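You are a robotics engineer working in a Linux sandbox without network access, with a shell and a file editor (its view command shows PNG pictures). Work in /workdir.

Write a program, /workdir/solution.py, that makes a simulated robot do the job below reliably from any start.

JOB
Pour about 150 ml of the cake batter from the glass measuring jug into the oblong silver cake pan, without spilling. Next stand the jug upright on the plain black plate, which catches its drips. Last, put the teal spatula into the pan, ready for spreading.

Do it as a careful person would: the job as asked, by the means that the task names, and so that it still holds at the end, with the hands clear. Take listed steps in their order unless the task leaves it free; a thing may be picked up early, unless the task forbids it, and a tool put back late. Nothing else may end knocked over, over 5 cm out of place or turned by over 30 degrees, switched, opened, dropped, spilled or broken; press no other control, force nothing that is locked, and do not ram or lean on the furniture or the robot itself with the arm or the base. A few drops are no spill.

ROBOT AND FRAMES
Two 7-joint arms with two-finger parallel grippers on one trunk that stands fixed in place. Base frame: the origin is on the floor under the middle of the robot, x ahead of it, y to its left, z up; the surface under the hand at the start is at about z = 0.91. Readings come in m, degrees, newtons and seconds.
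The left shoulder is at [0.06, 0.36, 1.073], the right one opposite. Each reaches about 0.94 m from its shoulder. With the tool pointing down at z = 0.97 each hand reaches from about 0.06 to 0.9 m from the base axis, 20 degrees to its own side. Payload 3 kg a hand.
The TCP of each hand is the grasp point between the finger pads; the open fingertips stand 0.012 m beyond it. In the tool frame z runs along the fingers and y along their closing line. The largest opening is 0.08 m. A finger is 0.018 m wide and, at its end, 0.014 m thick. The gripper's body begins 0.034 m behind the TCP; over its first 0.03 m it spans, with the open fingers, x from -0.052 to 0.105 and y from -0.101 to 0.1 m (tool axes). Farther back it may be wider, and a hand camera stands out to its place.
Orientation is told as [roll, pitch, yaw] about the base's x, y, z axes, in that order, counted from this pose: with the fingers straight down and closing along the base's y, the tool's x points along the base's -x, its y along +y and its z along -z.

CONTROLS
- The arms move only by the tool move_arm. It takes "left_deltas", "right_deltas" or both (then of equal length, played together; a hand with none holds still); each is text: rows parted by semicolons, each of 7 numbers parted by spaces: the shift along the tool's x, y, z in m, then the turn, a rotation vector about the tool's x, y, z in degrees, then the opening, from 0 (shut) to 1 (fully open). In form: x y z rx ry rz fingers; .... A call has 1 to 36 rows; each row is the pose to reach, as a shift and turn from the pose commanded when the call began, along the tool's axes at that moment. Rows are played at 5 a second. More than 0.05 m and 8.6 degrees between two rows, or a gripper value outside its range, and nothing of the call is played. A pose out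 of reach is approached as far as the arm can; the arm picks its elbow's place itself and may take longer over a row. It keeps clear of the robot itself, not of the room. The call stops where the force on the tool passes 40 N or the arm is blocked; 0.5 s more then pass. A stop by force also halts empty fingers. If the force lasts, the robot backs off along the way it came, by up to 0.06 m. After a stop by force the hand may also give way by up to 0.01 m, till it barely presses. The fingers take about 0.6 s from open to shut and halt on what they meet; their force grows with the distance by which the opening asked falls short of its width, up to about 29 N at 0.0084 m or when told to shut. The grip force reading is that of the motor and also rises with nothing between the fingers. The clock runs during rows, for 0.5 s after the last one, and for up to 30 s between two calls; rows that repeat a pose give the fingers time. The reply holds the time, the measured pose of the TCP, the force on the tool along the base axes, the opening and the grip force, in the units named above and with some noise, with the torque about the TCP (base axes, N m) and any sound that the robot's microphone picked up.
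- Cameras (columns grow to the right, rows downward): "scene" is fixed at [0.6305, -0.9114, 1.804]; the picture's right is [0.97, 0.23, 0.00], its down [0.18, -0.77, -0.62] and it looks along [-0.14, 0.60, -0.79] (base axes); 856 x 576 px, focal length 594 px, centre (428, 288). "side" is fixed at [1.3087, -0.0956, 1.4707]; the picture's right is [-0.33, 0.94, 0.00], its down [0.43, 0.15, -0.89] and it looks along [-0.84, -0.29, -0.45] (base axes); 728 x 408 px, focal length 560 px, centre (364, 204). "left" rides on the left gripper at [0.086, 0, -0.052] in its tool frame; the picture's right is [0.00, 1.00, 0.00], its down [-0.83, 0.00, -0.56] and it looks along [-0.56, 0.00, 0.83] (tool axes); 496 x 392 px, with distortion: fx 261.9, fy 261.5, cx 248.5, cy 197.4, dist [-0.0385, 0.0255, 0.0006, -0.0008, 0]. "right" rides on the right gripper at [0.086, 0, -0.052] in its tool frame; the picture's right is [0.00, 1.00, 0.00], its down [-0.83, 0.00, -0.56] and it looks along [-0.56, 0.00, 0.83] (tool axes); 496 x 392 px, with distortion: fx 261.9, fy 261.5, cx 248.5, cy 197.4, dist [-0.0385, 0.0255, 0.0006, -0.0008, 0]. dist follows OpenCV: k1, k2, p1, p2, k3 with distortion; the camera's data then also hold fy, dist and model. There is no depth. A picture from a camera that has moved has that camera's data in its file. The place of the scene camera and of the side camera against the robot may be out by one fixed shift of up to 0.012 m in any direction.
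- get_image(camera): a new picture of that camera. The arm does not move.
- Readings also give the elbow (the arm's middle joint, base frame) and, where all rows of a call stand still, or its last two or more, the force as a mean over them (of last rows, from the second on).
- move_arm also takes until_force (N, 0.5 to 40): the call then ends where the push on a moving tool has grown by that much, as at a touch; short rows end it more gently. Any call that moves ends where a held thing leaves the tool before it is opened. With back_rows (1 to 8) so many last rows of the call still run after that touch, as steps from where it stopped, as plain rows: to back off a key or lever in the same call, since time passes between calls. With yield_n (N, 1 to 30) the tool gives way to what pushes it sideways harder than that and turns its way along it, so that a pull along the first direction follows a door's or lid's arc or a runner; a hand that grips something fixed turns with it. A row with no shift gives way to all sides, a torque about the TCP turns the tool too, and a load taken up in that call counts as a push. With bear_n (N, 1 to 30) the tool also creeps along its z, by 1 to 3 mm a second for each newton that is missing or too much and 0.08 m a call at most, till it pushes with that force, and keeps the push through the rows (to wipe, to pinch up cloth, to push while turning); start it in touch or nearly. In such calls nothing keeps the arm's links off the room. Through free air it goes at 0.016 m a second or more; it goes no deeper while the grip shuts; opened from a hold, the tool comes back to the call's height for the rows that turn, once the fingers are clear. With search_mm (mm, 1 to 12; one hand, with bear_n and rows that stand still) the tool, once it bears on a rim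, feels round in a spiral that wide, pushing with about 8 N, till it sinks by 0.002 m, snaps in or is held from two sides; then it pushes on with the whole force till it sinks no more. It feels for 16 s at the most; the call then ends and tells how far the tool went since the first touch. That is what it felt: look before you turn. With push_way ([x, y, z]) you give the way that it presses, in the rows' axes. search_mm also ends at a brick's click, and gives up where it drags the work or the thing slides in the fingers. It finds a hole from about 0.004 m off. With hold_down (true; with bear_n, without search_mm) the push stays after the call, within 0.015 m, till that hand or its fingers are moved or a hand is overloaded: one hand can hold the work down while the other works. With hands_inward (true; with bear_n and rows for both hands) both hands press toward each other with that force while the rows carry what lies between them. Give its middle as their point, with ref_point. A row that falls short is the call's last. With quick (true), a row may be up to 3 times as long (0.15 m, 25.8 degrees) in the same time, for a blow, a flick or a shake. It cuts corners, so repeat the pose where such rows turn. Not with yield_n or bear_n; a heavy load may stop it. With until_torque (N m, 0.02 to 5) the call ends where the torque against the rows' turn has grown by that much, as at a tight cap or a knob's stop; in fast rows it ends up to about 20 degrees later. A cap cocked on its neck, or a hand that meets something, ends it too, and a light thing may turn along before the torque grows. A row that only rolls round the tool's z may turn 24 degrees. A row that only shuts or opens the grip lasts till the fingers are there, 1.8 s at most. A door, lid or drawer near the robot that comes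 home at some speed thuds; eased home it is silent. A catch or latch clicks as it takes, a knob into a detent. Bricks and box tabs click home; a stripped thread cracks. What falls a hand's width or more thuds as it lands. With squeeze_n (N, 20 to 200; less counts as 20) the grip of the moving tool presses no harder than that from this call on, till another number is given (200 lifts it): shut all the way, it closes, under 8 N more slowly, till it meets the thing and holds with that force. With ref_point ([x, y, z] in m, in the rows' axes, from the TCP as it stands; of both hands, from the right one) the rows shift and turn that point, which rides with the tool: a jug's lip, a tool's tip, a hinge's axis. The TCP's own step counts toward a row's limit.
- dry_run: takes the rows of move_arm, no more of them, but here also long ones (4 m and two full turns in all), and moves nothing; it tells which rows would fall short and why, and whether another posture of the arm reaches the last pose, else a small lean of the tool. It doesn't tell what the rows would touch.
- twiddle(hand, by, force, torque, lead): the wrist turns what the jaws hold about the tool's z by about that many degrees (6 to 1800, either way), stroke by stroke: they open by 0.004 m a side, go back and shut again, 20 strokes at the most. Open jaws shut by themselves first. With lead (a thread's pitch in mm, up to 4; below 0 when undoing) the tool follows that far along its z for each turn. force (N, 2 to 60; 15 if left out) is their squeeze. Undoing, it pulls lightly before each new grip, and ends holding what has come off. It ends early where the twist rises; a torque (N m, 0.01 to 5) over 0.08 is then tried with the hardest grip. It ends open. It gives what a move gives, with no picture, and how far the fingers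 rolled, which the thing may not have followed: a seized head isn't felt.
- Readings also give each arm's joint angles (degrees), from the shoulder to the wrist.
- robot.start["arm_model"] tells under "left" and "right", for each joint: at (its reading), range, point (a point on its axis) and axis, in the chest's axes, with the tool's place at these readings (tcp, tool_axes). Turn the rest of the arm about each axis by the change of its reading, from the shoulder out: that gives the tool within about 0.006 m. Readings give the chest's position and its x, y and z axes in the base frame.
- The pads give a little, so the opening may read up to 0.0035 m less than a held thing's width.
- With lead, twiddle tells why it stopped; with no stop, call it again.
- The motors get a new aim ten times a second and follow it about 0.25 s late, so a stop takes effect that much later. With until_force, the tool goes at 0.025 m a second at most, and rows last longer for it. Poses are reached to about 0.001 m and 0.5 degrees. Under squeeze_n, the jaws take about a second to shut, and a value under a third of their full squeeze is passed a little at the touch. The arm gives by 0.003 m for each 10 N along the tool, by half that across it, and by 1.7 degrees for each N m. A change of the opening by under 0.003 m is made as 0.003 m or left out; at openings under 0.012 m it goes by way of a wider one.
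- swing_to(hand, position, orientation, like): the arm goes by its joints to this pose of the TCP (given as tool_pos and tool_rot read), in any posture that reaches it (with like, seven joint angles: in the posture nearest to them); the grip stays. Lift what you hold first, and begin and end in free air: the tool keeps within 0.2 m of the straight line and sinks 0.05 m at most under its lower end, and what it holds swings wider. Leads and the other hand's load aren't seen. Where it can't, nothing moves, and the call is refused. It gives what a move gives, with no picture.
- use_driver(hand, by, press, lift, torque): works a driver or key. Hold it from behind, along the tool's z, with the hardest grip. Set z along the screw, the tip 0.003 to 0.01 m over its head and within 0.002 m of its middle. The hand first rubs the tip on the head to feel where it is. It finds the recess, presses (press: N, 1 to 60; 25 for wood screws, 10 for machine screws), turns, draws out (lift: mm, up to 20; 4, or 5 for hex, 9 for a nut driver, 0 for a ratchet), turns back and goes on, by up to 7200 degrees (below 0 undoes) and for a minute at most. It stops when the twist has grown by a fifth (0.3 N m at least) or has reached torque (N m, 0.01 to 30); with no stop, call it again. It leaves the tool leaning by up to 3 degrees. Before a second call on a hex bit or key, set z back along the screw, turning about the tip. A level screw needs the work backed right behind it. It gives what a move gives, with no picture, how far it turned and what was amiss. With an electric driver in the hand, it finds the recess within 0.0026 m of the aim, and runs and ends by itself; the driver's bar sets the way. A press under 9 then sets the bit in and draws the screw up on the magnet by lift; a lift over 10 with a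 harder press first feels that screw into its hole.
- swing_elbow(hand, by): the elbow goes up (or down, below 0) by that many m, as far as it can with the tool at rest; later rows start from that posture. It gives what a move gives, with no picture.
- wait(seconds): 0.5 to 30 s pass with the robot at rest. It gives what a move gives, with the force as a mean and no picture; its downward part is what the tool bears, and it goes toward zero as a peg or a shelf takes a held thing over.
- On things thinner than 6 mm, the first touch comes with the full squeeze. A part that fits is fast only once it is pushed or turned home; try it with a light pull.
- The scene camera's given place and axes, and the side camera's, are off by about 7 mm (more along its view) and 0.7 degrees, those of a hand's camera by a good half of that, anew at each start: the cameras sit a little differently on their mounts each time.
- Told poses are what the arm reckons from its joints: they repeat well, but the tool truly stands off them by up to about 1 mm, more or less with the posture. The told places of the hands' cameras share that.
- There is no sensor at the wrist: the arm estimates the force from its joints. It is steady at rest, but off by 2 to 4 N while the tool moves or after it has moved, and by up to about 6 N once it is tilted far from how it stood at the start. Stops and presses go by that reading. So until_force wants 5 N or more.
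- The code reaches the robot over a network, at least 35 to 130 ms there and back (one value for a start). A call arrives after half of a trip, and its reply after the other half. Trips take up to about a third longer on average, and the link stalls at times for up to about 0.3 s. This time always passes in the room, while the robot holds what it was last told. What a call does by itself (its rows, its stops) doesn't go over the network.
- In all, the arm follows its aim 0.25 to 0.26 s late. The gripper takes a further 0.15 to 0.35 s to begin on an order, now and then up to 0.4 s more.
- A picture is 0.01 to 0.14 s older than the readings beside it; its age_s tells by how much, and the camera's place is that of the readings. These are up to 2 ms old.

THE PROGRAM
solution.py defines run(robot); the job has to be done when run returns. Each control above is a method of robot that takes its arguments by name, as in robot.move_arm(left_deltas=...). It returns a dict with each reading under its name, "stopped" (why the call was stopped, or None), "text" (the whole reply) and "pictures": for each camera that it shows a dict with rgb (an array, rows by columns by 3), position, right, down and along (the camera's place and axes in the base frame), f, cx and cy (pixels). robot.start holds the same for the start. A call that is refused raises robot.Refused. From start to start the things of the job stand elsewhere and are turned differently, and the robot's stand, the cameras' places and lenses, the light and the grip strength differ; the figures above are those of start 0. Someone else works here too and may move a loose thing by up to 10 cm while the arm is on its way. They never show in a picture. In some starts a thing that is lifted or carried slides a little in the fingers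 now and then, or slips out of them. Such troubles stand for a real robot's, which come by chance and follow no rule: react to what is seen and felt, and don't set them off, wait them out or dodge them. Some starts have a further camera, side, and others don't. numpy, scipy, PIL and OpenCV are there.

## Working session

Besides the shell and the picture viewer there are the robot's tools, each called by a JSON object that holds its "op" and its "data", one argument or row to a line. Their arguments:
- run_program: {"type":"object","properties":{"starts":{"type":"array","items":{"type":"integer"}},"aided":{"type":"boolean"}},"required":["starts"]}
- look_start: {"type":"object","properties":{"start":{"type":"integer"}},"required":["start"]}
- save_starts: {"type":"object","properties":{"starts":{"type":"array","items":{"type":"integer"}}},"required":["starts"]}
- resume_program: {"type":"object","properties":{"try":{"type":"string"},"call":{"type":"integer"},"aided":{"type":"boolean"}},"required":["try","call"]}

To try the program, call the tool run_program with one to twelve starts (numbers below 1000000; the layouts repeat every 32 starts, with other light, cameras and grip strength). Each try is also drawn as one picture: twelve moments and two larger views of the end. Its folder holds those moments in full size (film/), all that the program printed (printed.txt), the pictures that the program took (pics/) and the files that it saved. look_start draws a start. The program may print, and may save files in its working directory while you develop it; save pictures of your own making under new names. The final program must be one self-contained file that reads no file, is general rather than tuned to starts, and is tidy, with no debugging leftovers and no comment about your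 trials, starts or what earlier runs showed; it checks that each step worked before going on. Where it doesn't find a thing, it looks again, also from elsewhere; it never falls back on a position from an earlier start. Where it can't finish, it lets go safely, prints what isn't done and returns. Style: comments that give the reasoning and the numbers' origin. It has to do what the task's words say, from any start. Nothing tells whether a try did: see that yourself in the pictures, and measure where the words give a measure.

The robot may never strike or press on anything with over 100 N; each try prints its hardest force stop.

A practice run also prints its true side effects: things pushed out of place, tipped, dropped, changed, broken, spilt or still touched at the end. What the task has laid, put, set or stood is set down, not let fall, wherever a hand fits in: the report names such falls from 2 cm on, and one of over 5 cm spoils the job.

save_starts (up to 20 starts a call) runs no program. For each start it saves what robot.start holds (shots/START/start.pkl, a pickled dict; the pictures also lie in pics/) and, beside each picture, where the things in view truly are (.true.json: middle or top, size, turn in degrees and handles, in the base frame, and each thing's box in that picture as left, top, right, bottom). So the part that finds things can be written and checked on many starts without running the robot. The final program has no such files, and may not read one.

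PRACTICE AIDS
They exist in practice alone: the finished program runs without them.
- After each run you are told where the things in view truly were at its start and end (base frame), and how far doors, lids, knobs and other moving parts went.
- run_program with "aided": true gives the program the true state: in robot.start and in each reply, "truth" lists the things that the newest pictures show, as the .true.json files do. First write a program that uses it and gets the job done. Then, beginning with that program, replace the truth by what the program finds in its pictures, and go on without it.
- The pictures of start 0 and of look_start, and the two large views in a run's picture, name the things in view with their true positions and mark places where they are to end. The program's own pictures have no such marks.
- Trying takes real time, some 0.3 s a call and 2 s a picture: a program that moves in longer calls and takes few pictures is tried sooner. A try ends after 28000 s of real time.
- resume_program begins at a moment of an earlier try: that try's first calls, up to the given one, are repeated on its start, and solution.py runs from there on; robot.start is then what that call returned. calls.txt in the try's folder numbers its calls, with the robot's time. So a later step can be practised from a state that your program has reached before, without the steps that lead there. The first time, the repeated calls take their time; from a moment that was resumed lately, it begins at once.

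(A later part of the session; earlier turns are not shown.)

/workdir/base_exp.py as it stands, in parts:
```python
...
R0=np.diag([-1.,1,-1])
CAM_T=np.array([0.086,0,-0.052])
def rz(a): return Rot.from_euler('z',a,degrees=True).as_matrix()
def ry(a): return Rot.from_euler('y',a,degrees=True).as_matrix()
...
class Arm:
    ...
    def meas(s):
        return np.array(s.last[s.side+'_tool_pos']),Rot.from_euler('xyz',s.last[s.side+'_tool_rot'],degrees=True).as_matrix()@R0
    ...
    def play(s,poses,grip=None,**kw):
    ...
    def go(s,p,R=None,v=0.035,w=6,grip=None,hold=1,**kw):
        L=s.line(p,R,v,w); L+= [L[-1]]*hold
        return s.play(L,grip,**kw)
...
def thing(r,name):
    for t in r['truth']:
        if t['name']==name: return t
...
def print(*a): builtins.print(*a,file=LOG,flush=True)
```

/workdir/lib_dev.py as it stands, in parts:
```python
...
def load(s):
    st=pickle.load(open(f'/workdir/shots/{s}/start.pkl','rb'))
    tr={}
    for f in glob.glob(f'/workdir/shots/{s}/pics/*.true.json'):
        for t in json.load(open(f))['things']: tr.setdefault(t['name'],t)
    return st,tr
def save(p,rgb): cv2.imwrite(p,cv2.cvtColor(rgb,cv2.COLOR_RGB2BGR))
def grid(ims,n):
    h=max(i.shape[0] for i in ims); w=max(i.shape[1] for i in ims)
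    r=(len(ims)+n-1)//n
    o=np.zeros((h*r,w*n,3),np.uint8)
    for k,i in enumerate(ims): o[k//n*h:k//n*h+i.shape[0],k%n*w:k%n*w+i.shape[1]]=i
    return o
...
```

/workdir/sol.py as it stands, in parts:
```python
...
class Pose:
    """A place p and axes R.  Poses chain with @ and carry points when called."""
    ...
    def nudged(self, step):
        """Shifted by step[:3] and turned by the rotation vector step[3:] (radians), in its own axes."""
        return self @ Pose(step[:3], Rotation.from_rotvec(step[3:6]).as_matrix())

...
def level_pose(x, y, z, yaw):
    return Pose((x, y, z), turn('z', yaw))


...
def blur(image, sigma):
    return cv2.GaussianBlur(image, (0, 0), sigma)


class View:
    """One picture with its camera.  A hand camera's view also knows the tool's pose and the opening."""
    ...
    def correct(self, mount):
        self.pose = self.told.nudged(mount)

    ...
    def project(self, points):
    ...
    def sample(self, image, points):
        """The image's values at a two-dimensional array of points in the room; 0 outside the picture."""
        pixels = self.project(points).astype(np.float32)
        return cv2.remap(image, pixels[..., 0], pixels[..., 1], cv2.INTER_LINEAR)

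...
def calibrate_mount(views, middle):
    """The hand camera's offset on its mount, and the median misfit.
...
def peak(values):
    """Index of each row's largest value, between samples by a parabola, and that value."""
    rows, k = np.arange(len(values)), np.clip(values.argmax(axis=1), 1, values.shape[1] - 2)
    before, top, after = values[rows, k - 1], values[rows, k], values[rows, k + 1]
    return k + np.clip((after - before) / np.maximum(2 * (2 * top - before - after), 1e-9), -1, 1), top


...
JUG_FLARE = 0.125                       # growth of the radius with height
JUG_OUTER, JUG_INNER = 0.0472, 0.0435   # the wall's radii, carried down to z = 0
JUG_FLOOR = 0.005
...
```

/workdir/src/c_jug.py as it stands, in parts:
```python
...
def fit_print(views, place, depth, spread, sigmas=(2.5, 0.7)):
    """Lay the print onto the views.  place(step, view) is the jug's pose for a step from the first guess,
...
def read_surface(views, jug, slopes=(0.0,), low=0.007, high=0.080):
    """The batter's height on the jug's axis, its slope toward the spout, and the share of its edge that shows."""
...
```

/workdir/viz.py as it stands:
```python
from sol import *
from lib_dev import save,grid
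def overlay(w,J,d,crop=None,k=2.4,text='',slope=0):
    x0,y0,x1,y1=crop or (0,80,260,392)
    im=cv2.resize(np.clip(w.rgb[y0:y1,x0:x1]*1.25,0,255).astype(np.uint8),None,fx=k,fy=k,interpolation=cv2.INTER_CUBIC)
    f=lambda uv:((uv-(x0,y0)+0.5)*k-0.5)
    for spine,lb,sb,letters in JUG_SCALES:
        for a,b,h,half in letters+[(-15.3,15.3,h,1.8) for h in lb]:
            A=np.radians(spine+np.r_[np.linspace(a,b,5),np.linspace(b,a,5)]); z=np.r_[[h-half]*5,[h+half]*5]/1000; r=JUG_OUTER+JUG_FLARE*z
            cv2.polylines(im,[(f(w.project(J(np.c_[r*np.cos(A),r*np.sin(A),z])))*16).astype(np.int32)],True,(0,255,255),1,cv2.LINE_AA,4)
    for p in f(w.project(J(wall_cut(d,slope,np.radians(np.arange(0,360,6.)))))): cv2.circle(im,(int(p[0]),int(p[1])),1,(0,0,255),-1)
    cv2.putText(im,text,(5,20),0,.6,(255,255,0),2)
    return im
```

View /workdir/pics/a.png

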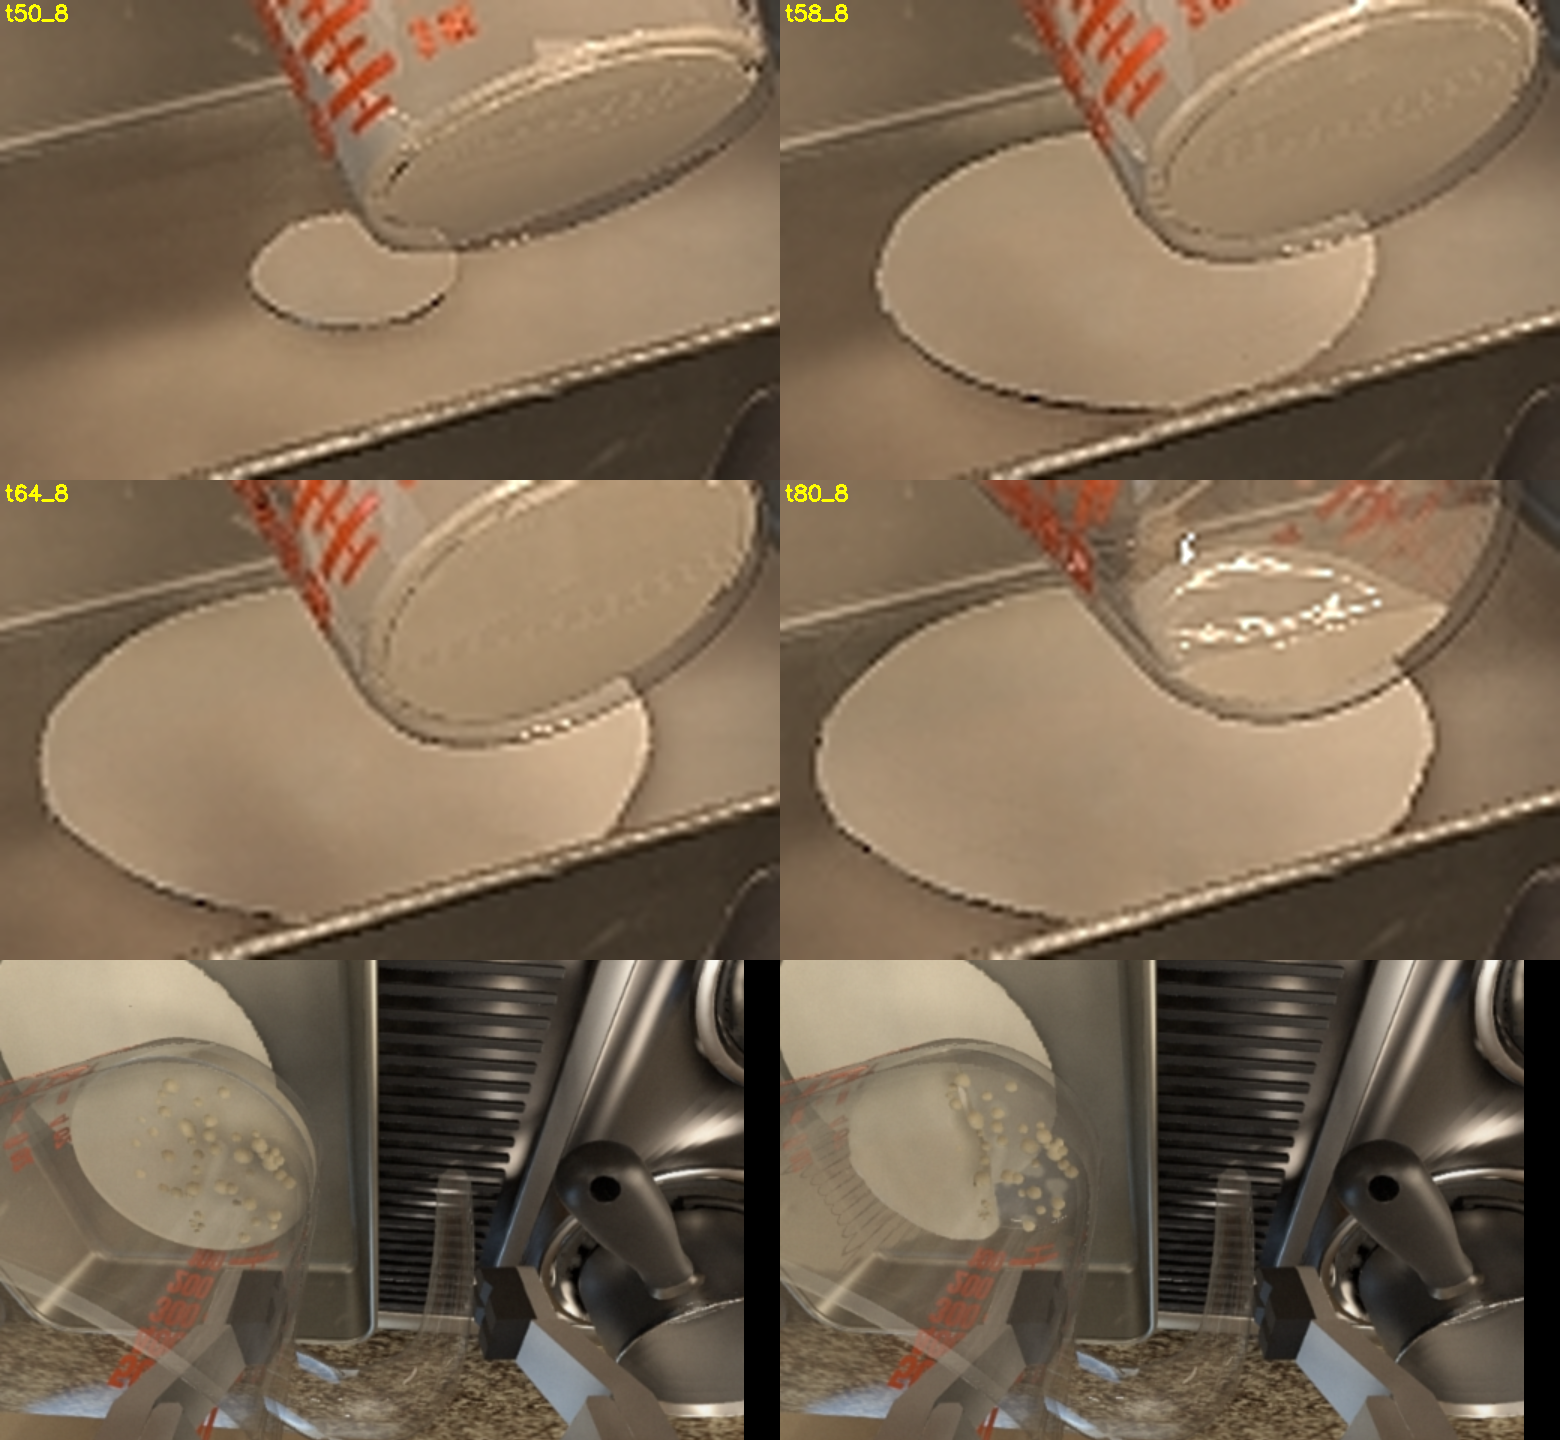

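```bash
cd /workdir; cat > t5.py <<'E'
import pickle,sys,time
from viz import *
np.set_printoptions(precision=1,suppress=True,linewidth=150)
ims=[]
def vol(d,sl):
    x,y=np.meshgrid(np.arange(-.06,.06,.001),np.arange(-.06,.06,.001)); r=np.hypot(x,y)
    return np.maximum(0,d+sl*x-np.maximum(JUG_FLOOR,(r-JUG_INNER)/JUG_FLARE)).sum()
for s in (0,1,3):
    v=pickle.load(open(f'runs/006_start{s}/views.pkl','rb'))
    V=[(t,View(r['pictures']['right'],l['right_gripper_width']),[x for x in r['truth'] if 'jug' in x['name']],l) for t,r,l in v if 'right' in r['pictures']]
    looks=[x[1] for x in V if x[0]=='look']; j=V[0][2][0]
    mount,e=calibrate_mount(looks,j['centre'])
    for x in V: x[1].correct(mount)
    looks=[x[1] for x in V if x[0]=='look2']; j=[x for x in V if x[0]=='look2'][0][2][0]
    J=level_pose(*j['centre'][:2],0.91,j['yaw'])@Pose((0.0168,0,0))
    pl=lambda st,view=None:J.nudged(np.r_[st[:2],0,0,0,st[2]])
    st,m=fit_print(looks,pl,0.01,(0.004,0.004,0.05)); J0=pl(st); d,sl,q=read_surface(looks,J0,np.arange(0,1,0.03),low=-0.01); print(s,m,d,sl,q,vol(d,sl))
    if s==1:
      for w in looks:
        c=w.project(J0((0,0,0.05))).astype(int)
        ims.append(overlay(w,J0,d,crop=(c[0]-100,c[1]-100,c[0]+100,c[1]+100),slope=sl,k=2.6))
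save('pics/a.png',grid(ims,3))
E
python t5.py
```

```text
0 0.5645571258106942 0.016800000000000072 0.21 0.8100208768267223 75.4555030879466
1 0.5415922794901444 0.009800000000000053 0.42 0.9146341463414634 44.00710931986136
3 0.654822387301062 0.01280000000000006 0.24 0.7741935483870968 50.33509297722389
```

View /workdir/pics/a.png

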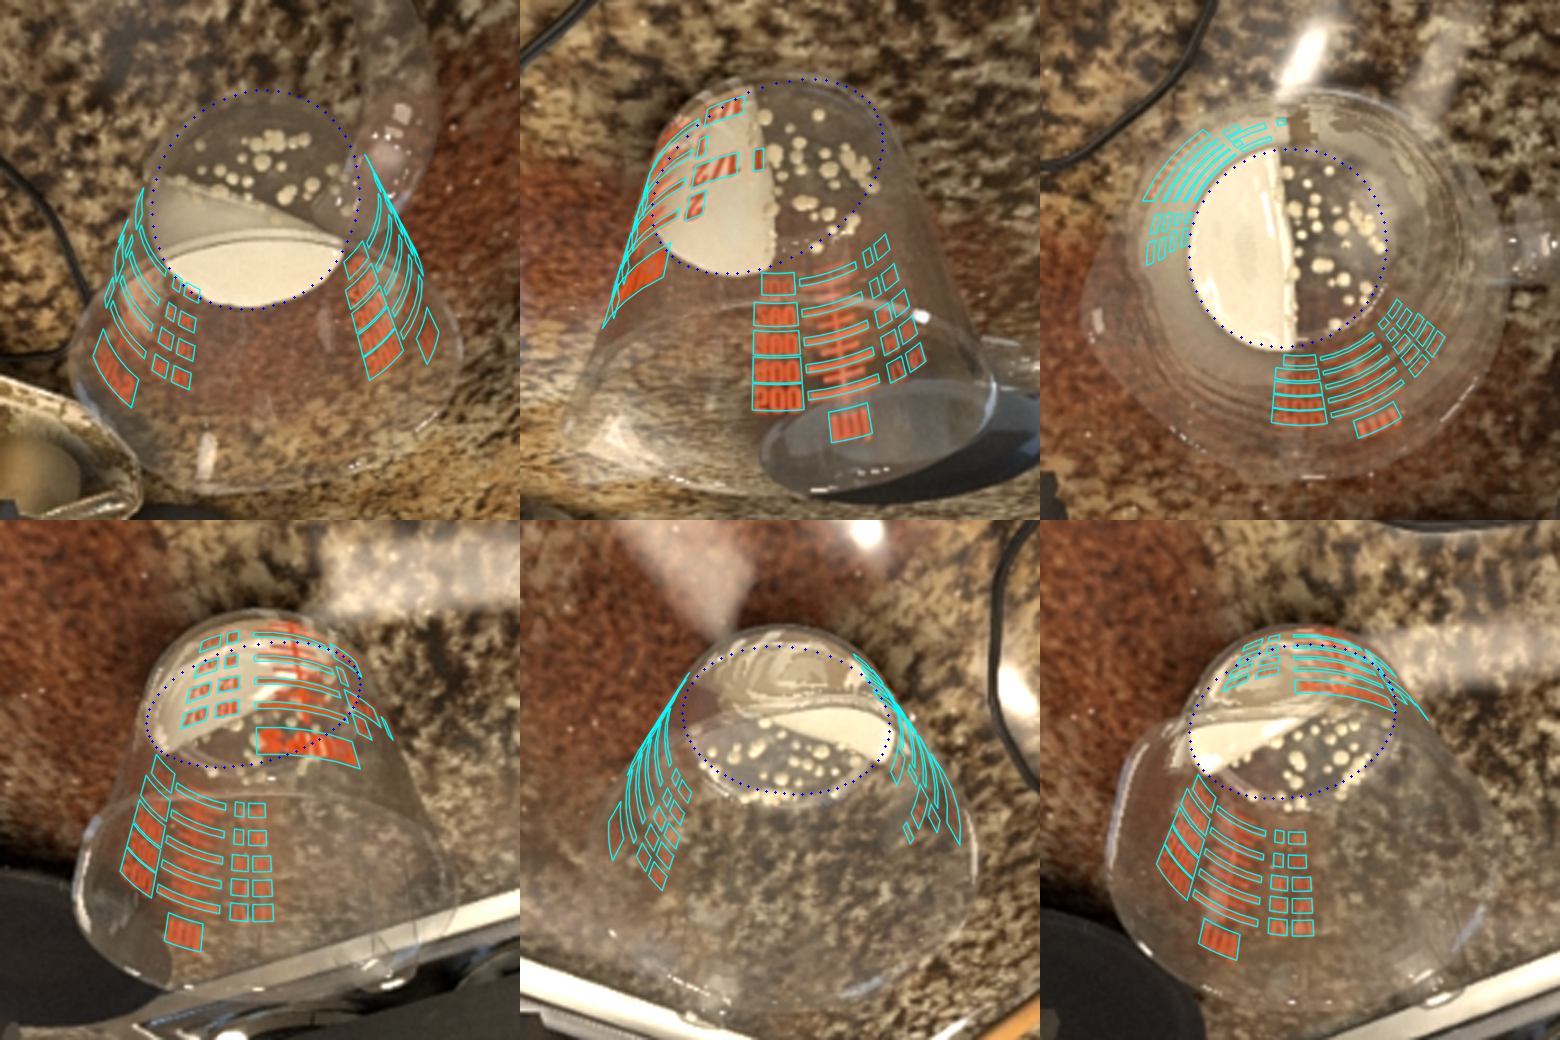

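```bash
cd /workdir; cat base_exp.py > solution.py; cat >> solution.py <<'E'
def run(robot):
    try: exp(robot)
    finally: pickle.dump(out,open('views.pkl','wb'))
out=[]
def exp(robot):
    a=Arm(robot,'right'); l=Arm(robot,'left')
    def pic(tag,cam='right'):
        r=robot.get_image(camera=cam); out.append((tag,r,a.last))
        j=thing(r,'glass measuring jug')
        if j:
            p,R=a.meas(); print('   ',tag,'in hand',np.round(R.T@(j['centre']-p)*1000,1),'tilt',j['tilt'],'hand',np.round(np.degrees(np.arcsin(R[2,1])),1),'w',a.last['right_gripper_width'],a.last['right_grip_force'],a.last['right_wrist_force'][2])
        return r
    j=thing(robot.start,'glass measuring jug'); pan=np.array(thing(robot.start,'oblong cake pan')['centre'])
    slant,z0=6,0.075
    l.go([0.45,0.25,1.3])
    def looks(tag,ax):
      for yaw,pitch,d in [(-60,-10,0.24),(0,-20,0.22),(0,25,0.24),(60,-15,.24),(120,-5,.24),(60,0,.24)]:
        R=rz(yaw)@ry(pitch)@R0
        p=ax+[0,0,0.07]-R@np.array([-0.56,0,0.83])*d-R@CAM_T
        a.go(p,R); r=robot.get_image(camera='right'); out.append((tag,r,a.last))
      return thing(r,'glass measuring jug')
    G=ry(-slant)@rz(90)@R0; g=np.array([-0.076,0,z0])
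    LIP=np.array([0.071,0,0.108])
    def pose(th):
        J=rz(-87)@ry(th); t=np.radians(th)
        lip=np.r_[pan[:2]+[0,-0.0],0.995+max(0.0,0.108*np.cos(t)-0.025*np.sin(t))]
        return lip+J@(g-LIP),J@G
    def tilt(t0,t1,w=2.5):
        n=int(np.ceil(abs(t1-t0)/w)); r=a.play([pose(t) for t in np.linspace(t0,t1,n+1)[1:]]+[pose(t1)])
        if r['stopped']: pic('stopped'); raise SystemExit
    last=0
    for th in (54,58,61,64,69,None):
        ax=np.r_[j['centre'][:2],0.91]+rz(j['yaw'])@[0.0168,0,0]
        j=looks('look%d'%last,ax)
        if last:
          for yaw,pitch,d in [(0,0,0.3),(0,25,0.3)]:
            R=rz(yaw)@ry(pitch)@R0
            a.go(pan-R@np.array([-0.56,0,0.83])*d-R@CAM_T,R); pic('pan%d'%last)
        if th is None: break
        last=th
        Rj=rz(j['yaw']); ax=np.r_[j['centre'][:2],0.91]+Rj@[0.0168,0,0]
        R=Rj@G; p=ax+Rj@g
        a.go(p-R[:,2]*0.05+[0,0,0.07],R,grip=1)
        a.go(p-R[:,2]*0.05,R)
        a.go(p,R,v=0.01); pic('at%d'%th)
        a.go(p,R,grip=0,hold=6); pic('shut%d'%th)
        a.go(p+[0,0,0.02],R,v=0.004); a.go(p+[0,0,0.11],R,v=0.012)
        a.go(*pose(0),v=0.015); pic('pre%d'%th)
        tilt(0,th-10); tilt(th-10,th,1.0)
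        for k in range(5):
            pic('t%d_%d'%(th,k)); pic('t%d_%d'%(th,k),'side'); a.last=robot.wait(seconds=2)
        tilt(th,0); a.last=robot.wait(seconds=1); pic('up%d'%th)
        a.go(p+[0,0,0.11],R,v=0.015); a.go(p+[0,0,0.02],R,v=0.01)
        a.go(p-[0,0,0.01],R,v=0.002,until_force=5); a.go(a.p-[0,0,0.002],a.R); pic('down')
        a.go(a.p,a.R,grip=1,hold=6); a.go(a.p-R[:,2]*0.08,v=0.015)
E
```

```text
(no output)
```

{"op": "run_program", "data": {
  "starts": [1,3],
  "aided": true
}}

```text
start 1: the program ran to its end; ended at 508 s after 278 calls; force stops 0; side effects: none; picture: runs/007_start1/film.png
truly, at the start (base frame, m): glass measuring jug middle [0.637, -0.557, 0.965], turned -83.0 degrees; oblong cake pan middle [0.665, -0.182, 0.953], turned 93.0 degrees; side plate middle [0.868, -0.487, 0.92], turned -174.0 degrees; teal spatula middle [0.413, -0.464, 0.915], turned -93.0 degrees; beater eject button middle [0.424, -0.695, 1.064], slid to -0.0 (shut 0.0, open 0.004); hand mixer speed slider middle [0.455, -0.692, 1.065], slid to 0.0 (shut 0.0, open 0.012); hand mixer middle [0.42, -0.704, 0.985], turned 95.0 degrees
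truly, at the end (base frame, m): glass measuring jug middle [0.644, -0.558, 0.965], turned -80.0 degrees; oblong cake pan middle [0.665, -0.182, 0.953], turned 93.0 degrees; side plate middle [0.868, -0.487, 0.92], turned -174.0 degrees; teal spatula middle [0.413, -0.464, 0.915], turned -93.0 degrees; far left burner knob middle [0.535, 0.319, 0.926], turned to 0.0 degrees (shut 0.0, open 200.0); milk pan middle [0.74, 0.115, 0.973], turned -135.0 degrees; far right burner knob middle [0.633, 0.319, 0.926], turned to 0.0 degrees (shut 0.0, open 200.0); top peninsula drawer middle [0.617, -0.335, 0.777], slid to 0.0 (shut 0.0, open 0.475)
truly, parts that move: beater eject button slides from 0 (shut) to 4 (open) mm: -0 at the start, -0 to -0 on the way, -0 at the end; hand mixer speed slider slides from 0 (shut) to 12 (open) mm: 0 at the start, 0 to 0 on the way, 0 at the end; far left burner knob turns from 0 (shut) to 200 (open) degrees: 0 at the start, 0 to 0 on the way, 0 at the end; far right burner knob turns from 0 (shut) to 200 (open) degrees: 0 at the start, 0 to 0 on the way, 0 at the end; top peninsula drawer slides from 0 (shut) to 475 (open) mm: 0 at the start, 0 to 0 on the way, 0 at the end; stand mixer whisk turns from 0 (shut) to 360 (open) degrees: 0 at the start, 0 to 0 on the way, 0 at the end; second peninsula drawer slides from 0 (shut) to 475 (open) mm: 0 at the start, 0 to 0 on the way, 0 at the end; near right burner knob turns from 0 (shut) to 200 (open) degrees: 0 at the start, 0 to 0 on the way, 0 at the end

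start 3: the program ran to its end; ended at 461 s after 278 calls; force stops 1, the hardest at 40 N; side effects: none; picture: runs/007_start3/film.png
truly, at the start (base frame, m): glass measuring jug middle [0.605, -0.456, 0.965], turned -91.0 degrees; oblong cake pan middle [0.665, -0.132, 0.953], turned 93.0 degrees; side plate middle [0.888, -0.506, 0.92], turned -98.0 degrees; teal spatula middle [0.417, -0.394, 0.915], turned 89.0 degrees; beater eject button middle [0.424, -0.645, 1.064], slid to -0.0 (shut 0.0, open 0.004); hand mixer speed slider middle [0.455, -0.642, 1.065], slid to 0.0 (shut 0.0, open 0.012); hand mixer middle [0.42, -0.654, 0.985], turned 95.0 degrees; measuring spoon middle [0.516, -0.728, 0.929], turned -65.0 degrees
truly, at the end (base frame, m): glass measuring jug middle [0.607, -0.464, 0.965], turned -100.0 degrees; oblong cake pan middle [0.665, -0.132, 0.953], turned 93.0 degrees; side plate middle [0.888, -0.506, 0.92], turned -98.0 degrees; teal spatula middle [0.417, -0.394, 0.915], turned 89.0 degrees; far left burner knob middle [0.535, 0.369, 0.926], turned to 0.0 degrees (shut 0.0, open 200.0); milk pan middle [0.739, 0.165, 0.973], turned -135.0 degrees; far right burner knob middle [0.633, 0.369, 0.926], turned to 0.0 degrees (shut 0.0, open 200.0)
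truly, parts that move: beater eject button slides from 0 (shut) to 4 (open) mm: -0 at the start, -0 to -0 on the way, -0 at the end; hand mixer speed slider slides from 0 (shut) to 12 (open) mm: 0 at the start, 0 to 0 on the way, 0 at the end; far left burner knob turns from 0 (shut) to 200 (open) degrees: 0 at the start, 0 to 0 on the way, 0 at the end; far right burner knob turns from 0 (shut) to 200 (open) degrees: 0 at the start, 0 to 0 on the way, 0 at the end; top peninsula drawer slides from 0 (shut) to 475 (open) mm: 0 at the start, 0 to 0 on the way, 0 at the end; stand mixer whisk turns from 0 (shut) to 360 (open) degrees: 0 at the start, 0 to 0 on the way, 0 at the end; near right burner knob turns from 0 (shut) to 200 (open) degrees: 0 at the start, 0 to 0 on the way, 0 at the end; oven temperature dial turns from 0 (shut) to 260 (open) degrees: 0 at the start, 0 to 0 on the way, 0 at the end
```

```bash
cd /workdir; cat runs/007_start3/log.txt | cut -c1-200 | grep -v "_[1-4] "; cat > t6.py <<'E'
import pickle,sys,time
from viz import *
np.set_printoptions(precision=1,suppress=True,linewidth=150)
def edge(w,c,z,r1=0.088):
    th=np.radians(np.arange(0,360,4.)); rs=np.arange(0.008,r1,0.0003); c=np.array(c,float)
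    g=np.log(blur(w.rgb[...,0],0.6)+15)
    for it in range(4):
        P=np.stack([c[0]+rs*np.cos(th)[:,None],c[1]+rs*np.sin(th)[:,None],z+0*rs*th[:,None]],-1)
        d=-np.gradient(blur(w.sample(g,P),1.5),axis=1)
        k,_=peak(d); r=rs[0]+k*0.0003; E=c+r[:,None]*np.c_[np.cos(th),np.sin(th)]
        f=least_squares(lambda x:np.linalg.norm(E-x[:2],axis=1)-x[2],np.r_[c,np.median(r)],loss='cauchy',f_scale=0.001); c=f.x[:2]
    return f.x,np.median(abs(f.fun))
def vol(d,sl):
    x,y=np.meshgrid(np.arange(-.06,.06,.001),np.arange(-.06,.06,.001)); r=np.hypot(x,y)
    return np.maximum(0,d+sl*x-np.maximum(JUG_FLOOR,(r-JUG_INNER)/JUG_FLARE)).sum()
if __name__=='__main__':
  ims=[]
  for s in (1,3):
    v=pickle.load(open(f'runs/007_start{s}/views.pkl','rb'))
    V=[(t,View(r['pictures']['right'],l['right_gripper_width']),[x for x in r['truth'] if 'jug' in x['name']],l) for t,r,l in v if 'right' in r['pictures']]
    side={t:View(r['pictures']['side']) for t,r,l in v if 'side' in r['pictures']}
    pan=np.array([x for r in v for x in r[1]['truth'] if 'cake' in x['name']][0]['centre'])
    looks=[x[1] for x in V if x[0]=='look0']; j=V[0][2][0]
    mount,e=calibrate_mount(looks,j['centre'])
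    for x in V: x[1].correct(mount)
    d=0.04
    for th in (0,54,58,61,64,69):
        L=[x for x in V if x[0]=='look%d'%th]; looks=[x[1] for x in L]; j=L[0][2][0]
        J=level_pose(*j['centre'][:2],0.91,j['yaw'])@Pose((0.0168,0,0))
        pl=lambda st,view=None:J.nudged(np.r_[st[:2],0,0,0,st[2]])
        st,m=fit_print(looks,pl,d,(0.004,0.004,0.05)); J0=pl(st); d,sl,q=read_surface(looks,J0,np.arange(-0.04,0.6,0.02),low=0.0)
        if th==0: V0=vol(d,sl)
        R=[edge(x[1],pan[:2],0.929)[0]*1000 for x in V if x[0]=='pan%d'%th]
        print(s,th,'m %.2f d %.1f sl %.2f q %.2f V %.0f out %.0f'%(m,d*1000,sl,q,vol(d,sl),V0-vol(d,sl)),[(r-np.r_[pan[:2]*1000,0]) for r in R], R and R[0][2]**2/(V0-vol(d,sl)))
        if th: print('      side', np.array([edge(side['t%d_%d'%(th,k)],pan[:2]+[.008,-.012],0.929,R[0][2]/1000+.008)[0][2]*1000 for k in range(5)]))
        w=looks[1]; c=w.project(J0((0,0,0.05))).astype(int)
        ims.append(overlay(w,J0,d,crop=(c[0]-80,c[1]-90,c[0]+80,c[1]+70),slope=sl,k=2.4,text=f'{s} {th}'))
  save('pics/a.png',grid(ims,4))
E
python t6.py
```

```text
    at54 in hand [ -0.3 -56.4  26.6] tilt 0 hand -6.1 w 0.08 0.1 1.9
    shut54 in hand [ -0.3 -57.9  26.6] tilt 0 hand -6.2 w 0.0526 20.1 1.5
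    pre54 in hand [ -0.2 -58.5  28.3] tilt 2 hand -6.0 w 0.0526 20.0 -6.9
    t54_0 in hand [ -0.1 -57.1  28.3] tilt 55 hand 47.8 w 0.0526 20.2 -8.0
    t54_0 in hand [ -0.1 -57.1  28.3] tilt 55 hand 47.8 w 0.0526 20.2 -8.0
    up54 in hand [ -0.1 -58.   27.7] tilt 2 hand -5.9 w 0.0526 19.7 -5.9
STOP stopped in row 11 (right hand): the force on the tool changed by as much as was asked; the commanded pose now lies on the row's line, as far along as the tool got
    down in hand [  0.4 -58.5  28.7] tilt 1 hand -6.7 w 0.0526 19.9 -3.0
    pan54 in hand [ -22.4 -324.7  186.2] tilt 0 hand 0.2 w 0.0797 0.1 0.8
    pan54 in hand [ -22.  -325.6  206.3] tilt 0 hand 0.6 w 0.0797 0.0 0.1
    at58 in hand [ -1.3 -56.9  24.4] tilt 0 hand -5.7 w 0.0797 0.1 4.4
    shut58 in hand [ -1.3 -58.1  24.3] tilt 0 hand -5.6 w 0.053 20.3 3.8
    pre58 in hand [  0.1 -57.1  33.9] tilt 2 hand -5.6 w 0.0515 17.2 -6.1
    t58_0 in hand [  0.5 -57.1  33.4] tilt 60 hand 52.2 w 0.0515 17.1 -7.0
    t58_0 in hand [  0.5 -57.1  33.4] tilt 60 hand 52.2 w 0.0515 17.1 -7.0
    up58 in hand [ -1.9 -58.2  33.1] tilt 2 hand -5.5 w 0.0504 18.7 -5.7
STOP stopped in row 7 (right hand): the force on the tool changed by as much as was asked; the commanded pose now lies on the row's line, as far along as the tool got
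    down in hand [ -1.1 -58.3  33. ] tilt 2 hand -5.9 w 0.0504 19.2 0.8
    pan58 in hand [ -23.7 -327.5  185.4] tilt 0 hand 0.0 w 0.08 0.1 1.0
    pan58 in hand [ -21.1 -328.5  208.2] tilt 0 hand 0.2 w 0.08 0.1 0.0
    at61 in hand [ -1.4 -56.1  24.4] tilt 0 hand -5.7 w 0.08 0.1 2.8
    shut61 in hand [ -0.4 -58.4  24.6] tilt 0 hand -5.9 w 0.053 20.4 -0.5
    pre61 in hand [ -0.3 -58.1  33.7] tilt 2 hand -6.1 w 0.0512 16.5 -6.0
    t61_0 in hand [ -1.  -56.7  33.1] tilt 61 hand 54.7 w 0.0512 16.6 -7.2
    t61_0 in hand [ -1.  -56.7  33.1] tilt 61 hand 54.7 w 0.0512 16.6 -7.2
    up61 in hand [ -0.6 -58.1  34. ] tilt 2 hand -5.8 w 0.0512 16.6 -5.5
STOP stopped in row 7 (right hand): the force on the tool changed by as much as was asked; the commanded pose now lies on the row's line, as far along as the tool got
    down in hand [ -0.1 -57.9  33.5] tilt 1 hand -6.4 w 0.0511 16.4 -1.0
    pan61 in hand [ -23.7 -328.4  185.9] tilt 0 hand 0.3 w 0.08 0.2 1.4
    pan61 in hand [ -22.9 -328.8  207.9] tilt 0 hand 0.5 w 0.08 0.0 0.7
STOP stopped in row 6 (right hand): the force on the tool passed its limit at 40 N (the readings are from after the stop); the commanded pose is now the measured one
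    at64 in hand [ -1.8 -55.7  24.2] tilt 0 hand -5.4 w 0.08 0.1 2.4
    shut64 in hand [  1.3 -58.2  25.8] tilt 0 hand -5.8 w 0.0528 20.3 0.6
    pre64 in hand [ -0.7 -57.9  27.6] tilt 3 hand -6.1 w 0.0526 19.5 -6.4
    t64_0 in hand [ -1.  -57.3  27.2] tilt 65 hand 57.8 w 0.0526 19.3 -5.9
    t64_0 in hand [ -1.  -57.3  27.2] tilt 65 hand 57.8 w 0.0526 19.3 -5.9
    up64 in hand [ -1.6 -58.7  27.4] tilt 3 hand -5.7 w 0.0526 19.4 -5.6
STOP stopped in row 12 (right hand): the force on the tool changed by as much as was asked; the commanded pose now lies on the row's line, as far along as the tool got
    down in hand [ -0.1 -58.3  28.1] tilt 1 hand -6.6 w 0.0526 18.9 0.7
    pan64 in hand [ -25.1 -330.2  184.1] tilt 0 hand 0.6 w 0.0797 0.0 0.4
    pan64 in hand [ -24.6 -329.5  207.8] tilt 0 hand 0.5 w 0.0797 0.0 0.6
    at69 in hand [ -1.2 -55.9  24.5] tilt 0 hand -5.5 w 0.0797 0.2 3.8
    shut69 in hand [ -0.1 -58.4  24.5] tilt 0 hand -5.5 w 0.0529 20.1 1.3
    pre69 in hand [ -0.1 -58.2  26.5] tilt 2 hand -5.6 w 0.0528 20.0 -5.4
    t69_0 in hand [  0.3 -56.6  31.7] tilt 69 hand 63.1 w 0.0512 16.8 -5.9
    t69_0 in hand [  0.3 -56.6  31.7] tilt 69 hand 63.1 w 0.0512 16.8 -5.9
    up69 in hand [  0.7 -58.1  33.4] tilt 2 hand -5.5 w 0.0511 15.9 -5.0
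STOP stopped in row 8 (right hand): the force on the tool changed by as much as was asked; the commanded pose now lies on the row's line, as far along as the tool got
    down in hand [ -0.3 -58.   32.7] tilt 1 hand -5.8 w 0.0507 19.5 -0.7
    pan69 in hand [ -24.9 -331.4  184.8] tilt 0 hand 0.1 w 0.0797 0.2 1.0
    pan69 in hand [ -22.6 -332.5  209.1] tilt 0 hand 0.3 w 0.0797 0.1 1.3
1 0 m 0.61 d 44.6 sl 0.00 q 1.00 V 270 out 0 [] []
1 54 m 0.59 d 45.2 sl 0.10 q 0.98 V 275 out -5 [array([-0.1,  3.8, 27.4]), array([-0. ,  3.7, 27.3])] -157.35427144969384
      side [21.  31.9 17.  21.2 24.6]
1 58 m 0.54 d 39.0 sl 0.14 q 0.97 V 229 out 41 [array([-2.8,  1.9, 47.8]), array([-2.8,  2.2, 47.6])] 55.19417212302362
      side [26.9 34.5 39.2 42.5 45. ]
1 61 m 0.54 d 32.6 sl 0.02 q 0.99 V 182 out 88 [array([-2. ,  0.6, 57.7]), array([-1.9,  0.9, 57.7])] 37.78921436385251
      side [47.5 49.2 51.5 53.6 55.1]
1 64 m 0.54 d 22.0 sl 0.10 q 1.00 V 109 out 161 [array([-2.4, -0.9, 77.5]), array([-2.1, -1.1, 77.5])] 37.32137346515091
      side [61.2 68.3 72.4 74.5 76. ]
1 69 m 0.55 d 16.0 sl 0.08 q 0.98 V 70 out 201 [array([-2.1, -1.1, 77.6]), array([-2.3, -0.9, 77.5])] 29.976104627562762
      side [77.1 67.  77.1 69.2 72. ]
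3 0 m 0.55 d 39.4 sl 0.00 q 0.98 V 232 out 0 [] []
3 54 m 0.55 d 39.2 sl 0.02 q 0.99 V 230 out 1 [array([-11.6,  10.6,  35.8]), array([-45.5,  51.6,  49.8])] 872.6171620856661
      side [17.8 13.9 20.6 12.5 12.8]
3 58 m 0.54 d 31.0 sl 0.10 q 0.97 V 171 out 60 [array([-7.8,  9.5, 48.7]), array([-7.7,  8.4, 48.4])] 39.27686078923479
      side [26.8 38.6 43.  45.6 47.2]
3 61 m 0.52 d 28.0 sl 0.10 q 0.98 V 150 out 81 [array([-8. ,  9.6, 55.6]), array([-8.1,  8.9, 55.6])] 37.94157100545829
      side [48.2 50.6 52.2 53.3 54.3]
3 64 m 0.51 d 22.4 sl 0.10 q 0.98 V 112 out 120 [array([-5.5,  7.7, 66.5]), array([-5.6,  7.5, 66.4])] 36.92649531462289
      side [55.8 59.4 62.  63.7 65.1]
3 69 m 0.50 d 19.2 sl 0.12 q 0.97 V 91 out 141 [array([-5.5,  7.2, 66.4]), array([-6.5,  6.5, 66.1])] 31.295235015843282
      side [65.9 65.9 65.9 65.9 65.9]
```

View /workdir/pics/a.png

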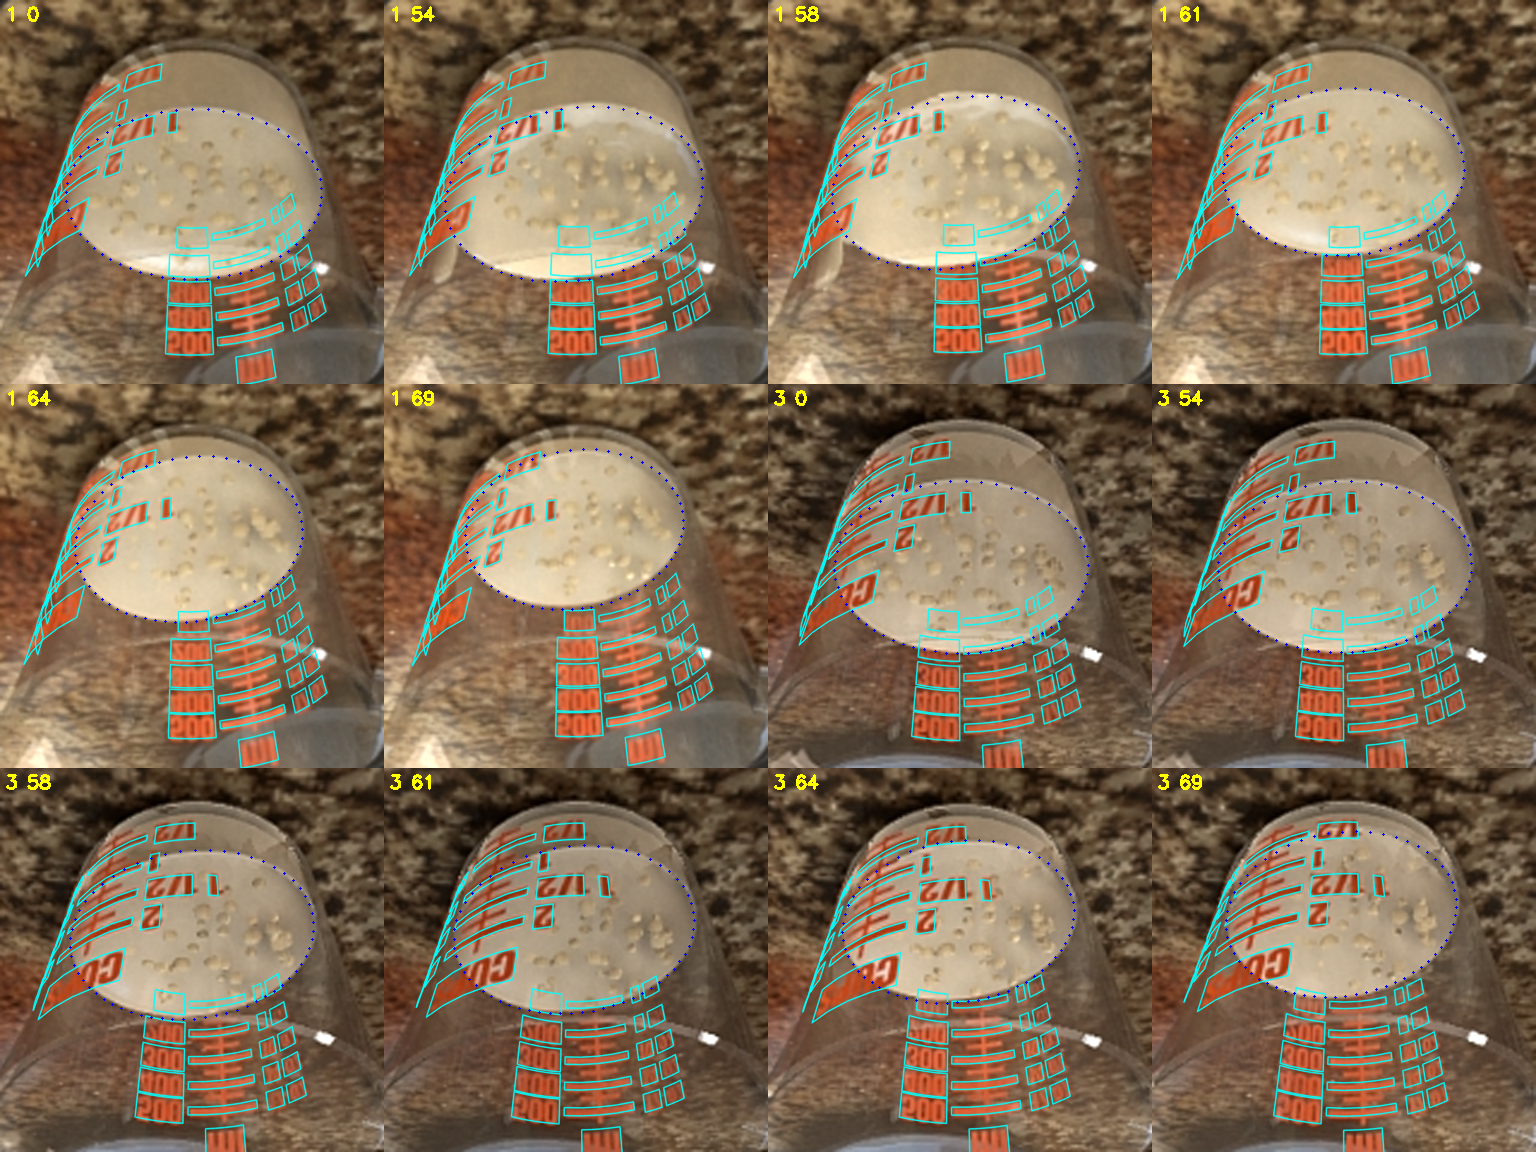

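```bash
cd /workdir; grep -E "t.._0|pre" runs/007_start1/log.txt | uniq | cut -c1-120; cat > t3.py <<'E'
import pickle
from viz import *
v=pickle.load(open('runs/007_start1/views.pkl','rb'))
ims=[]
for cam in ('right','side'):
  for t,r,l in v:
    if cam in r['pictures'] and t in ('t61_2','t64_1','t69_1','t69_4'):
        im=r['pictures'][cam]['rgb']
        if cam=='side':
            pan=[x for x in r['truth'] if 'cake' in x['name']][0]['centre']
            w=View(r['pictures']['side']); c=w.project(np.array(pan)+[0,0,0.05]).astype(int)
            im=im[max(0,c[1]-60):c[1]+70,max(0,c[0]-65):c[0]+65]; im=cv2.resize(im,None,fx=3,fy=3,interpolation=cv2.INTER_CUBIC)
        else: im=im[:,:392].copy()
        cv2.putText(im,t,(5,20),0,.7,(255,255,0),2); ims.append(im)
for t,r,l in v:
    if t in('pan64','pan69'): ims.append(cv2.resize(r['pictures']['right']['rgb'][100:296,150:346],None,fx=2,fy=2))
save('pics/a.png',grid(ims,4))
E
python t3.py
```

```text
    pre54 in hand [  1.  -56.6  28.5] tilt 2 hand -5.8 w 0.0526 21.6 -7.6
    t54_0 in hand [  0.2 -57.7  28.5] tilt 55 hand 47.8 w 0.0526 22.2 -5.6
    pre58 in hand [ -0.4 -56.8  28.2] tilt 2 hand -5.0 w 0.0527 21.7 -6.6
    t58_0 in hand [ -0.9 -57.1  28.1] tilt 60 hand 52.7 w 0.0527 21.8 -5.0
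    pre61 in hand [ -0.6 -57.   27. ] tilt 2 hand -5.2 w 0.0527 22.2 -6.8
    t61_0 in hand [  0.1 -56.7  27.6] tilt 62 hand 55.6 w 0.0527 22.3 -4.9
    pre64 in hand [  0.4 -57.2  27.4] tilt 2 hand -5.0 w 0.0526 21.8 -5.9
    t64_0 in hand [ -0.8 -56.6  27.4] tilt 65 hand 58.7 w 0.0526 21.5 -2.9
    pre69 in hand [ -0.4 -57.4  26.7] tilt 3 hand -5.5 w 0.0527 22.0 -6.6
    t69_0 in hand [ -1.  -57.5  27. ] tilt 70 hand 63.4 w 0.0527 22.4 -3.0
```

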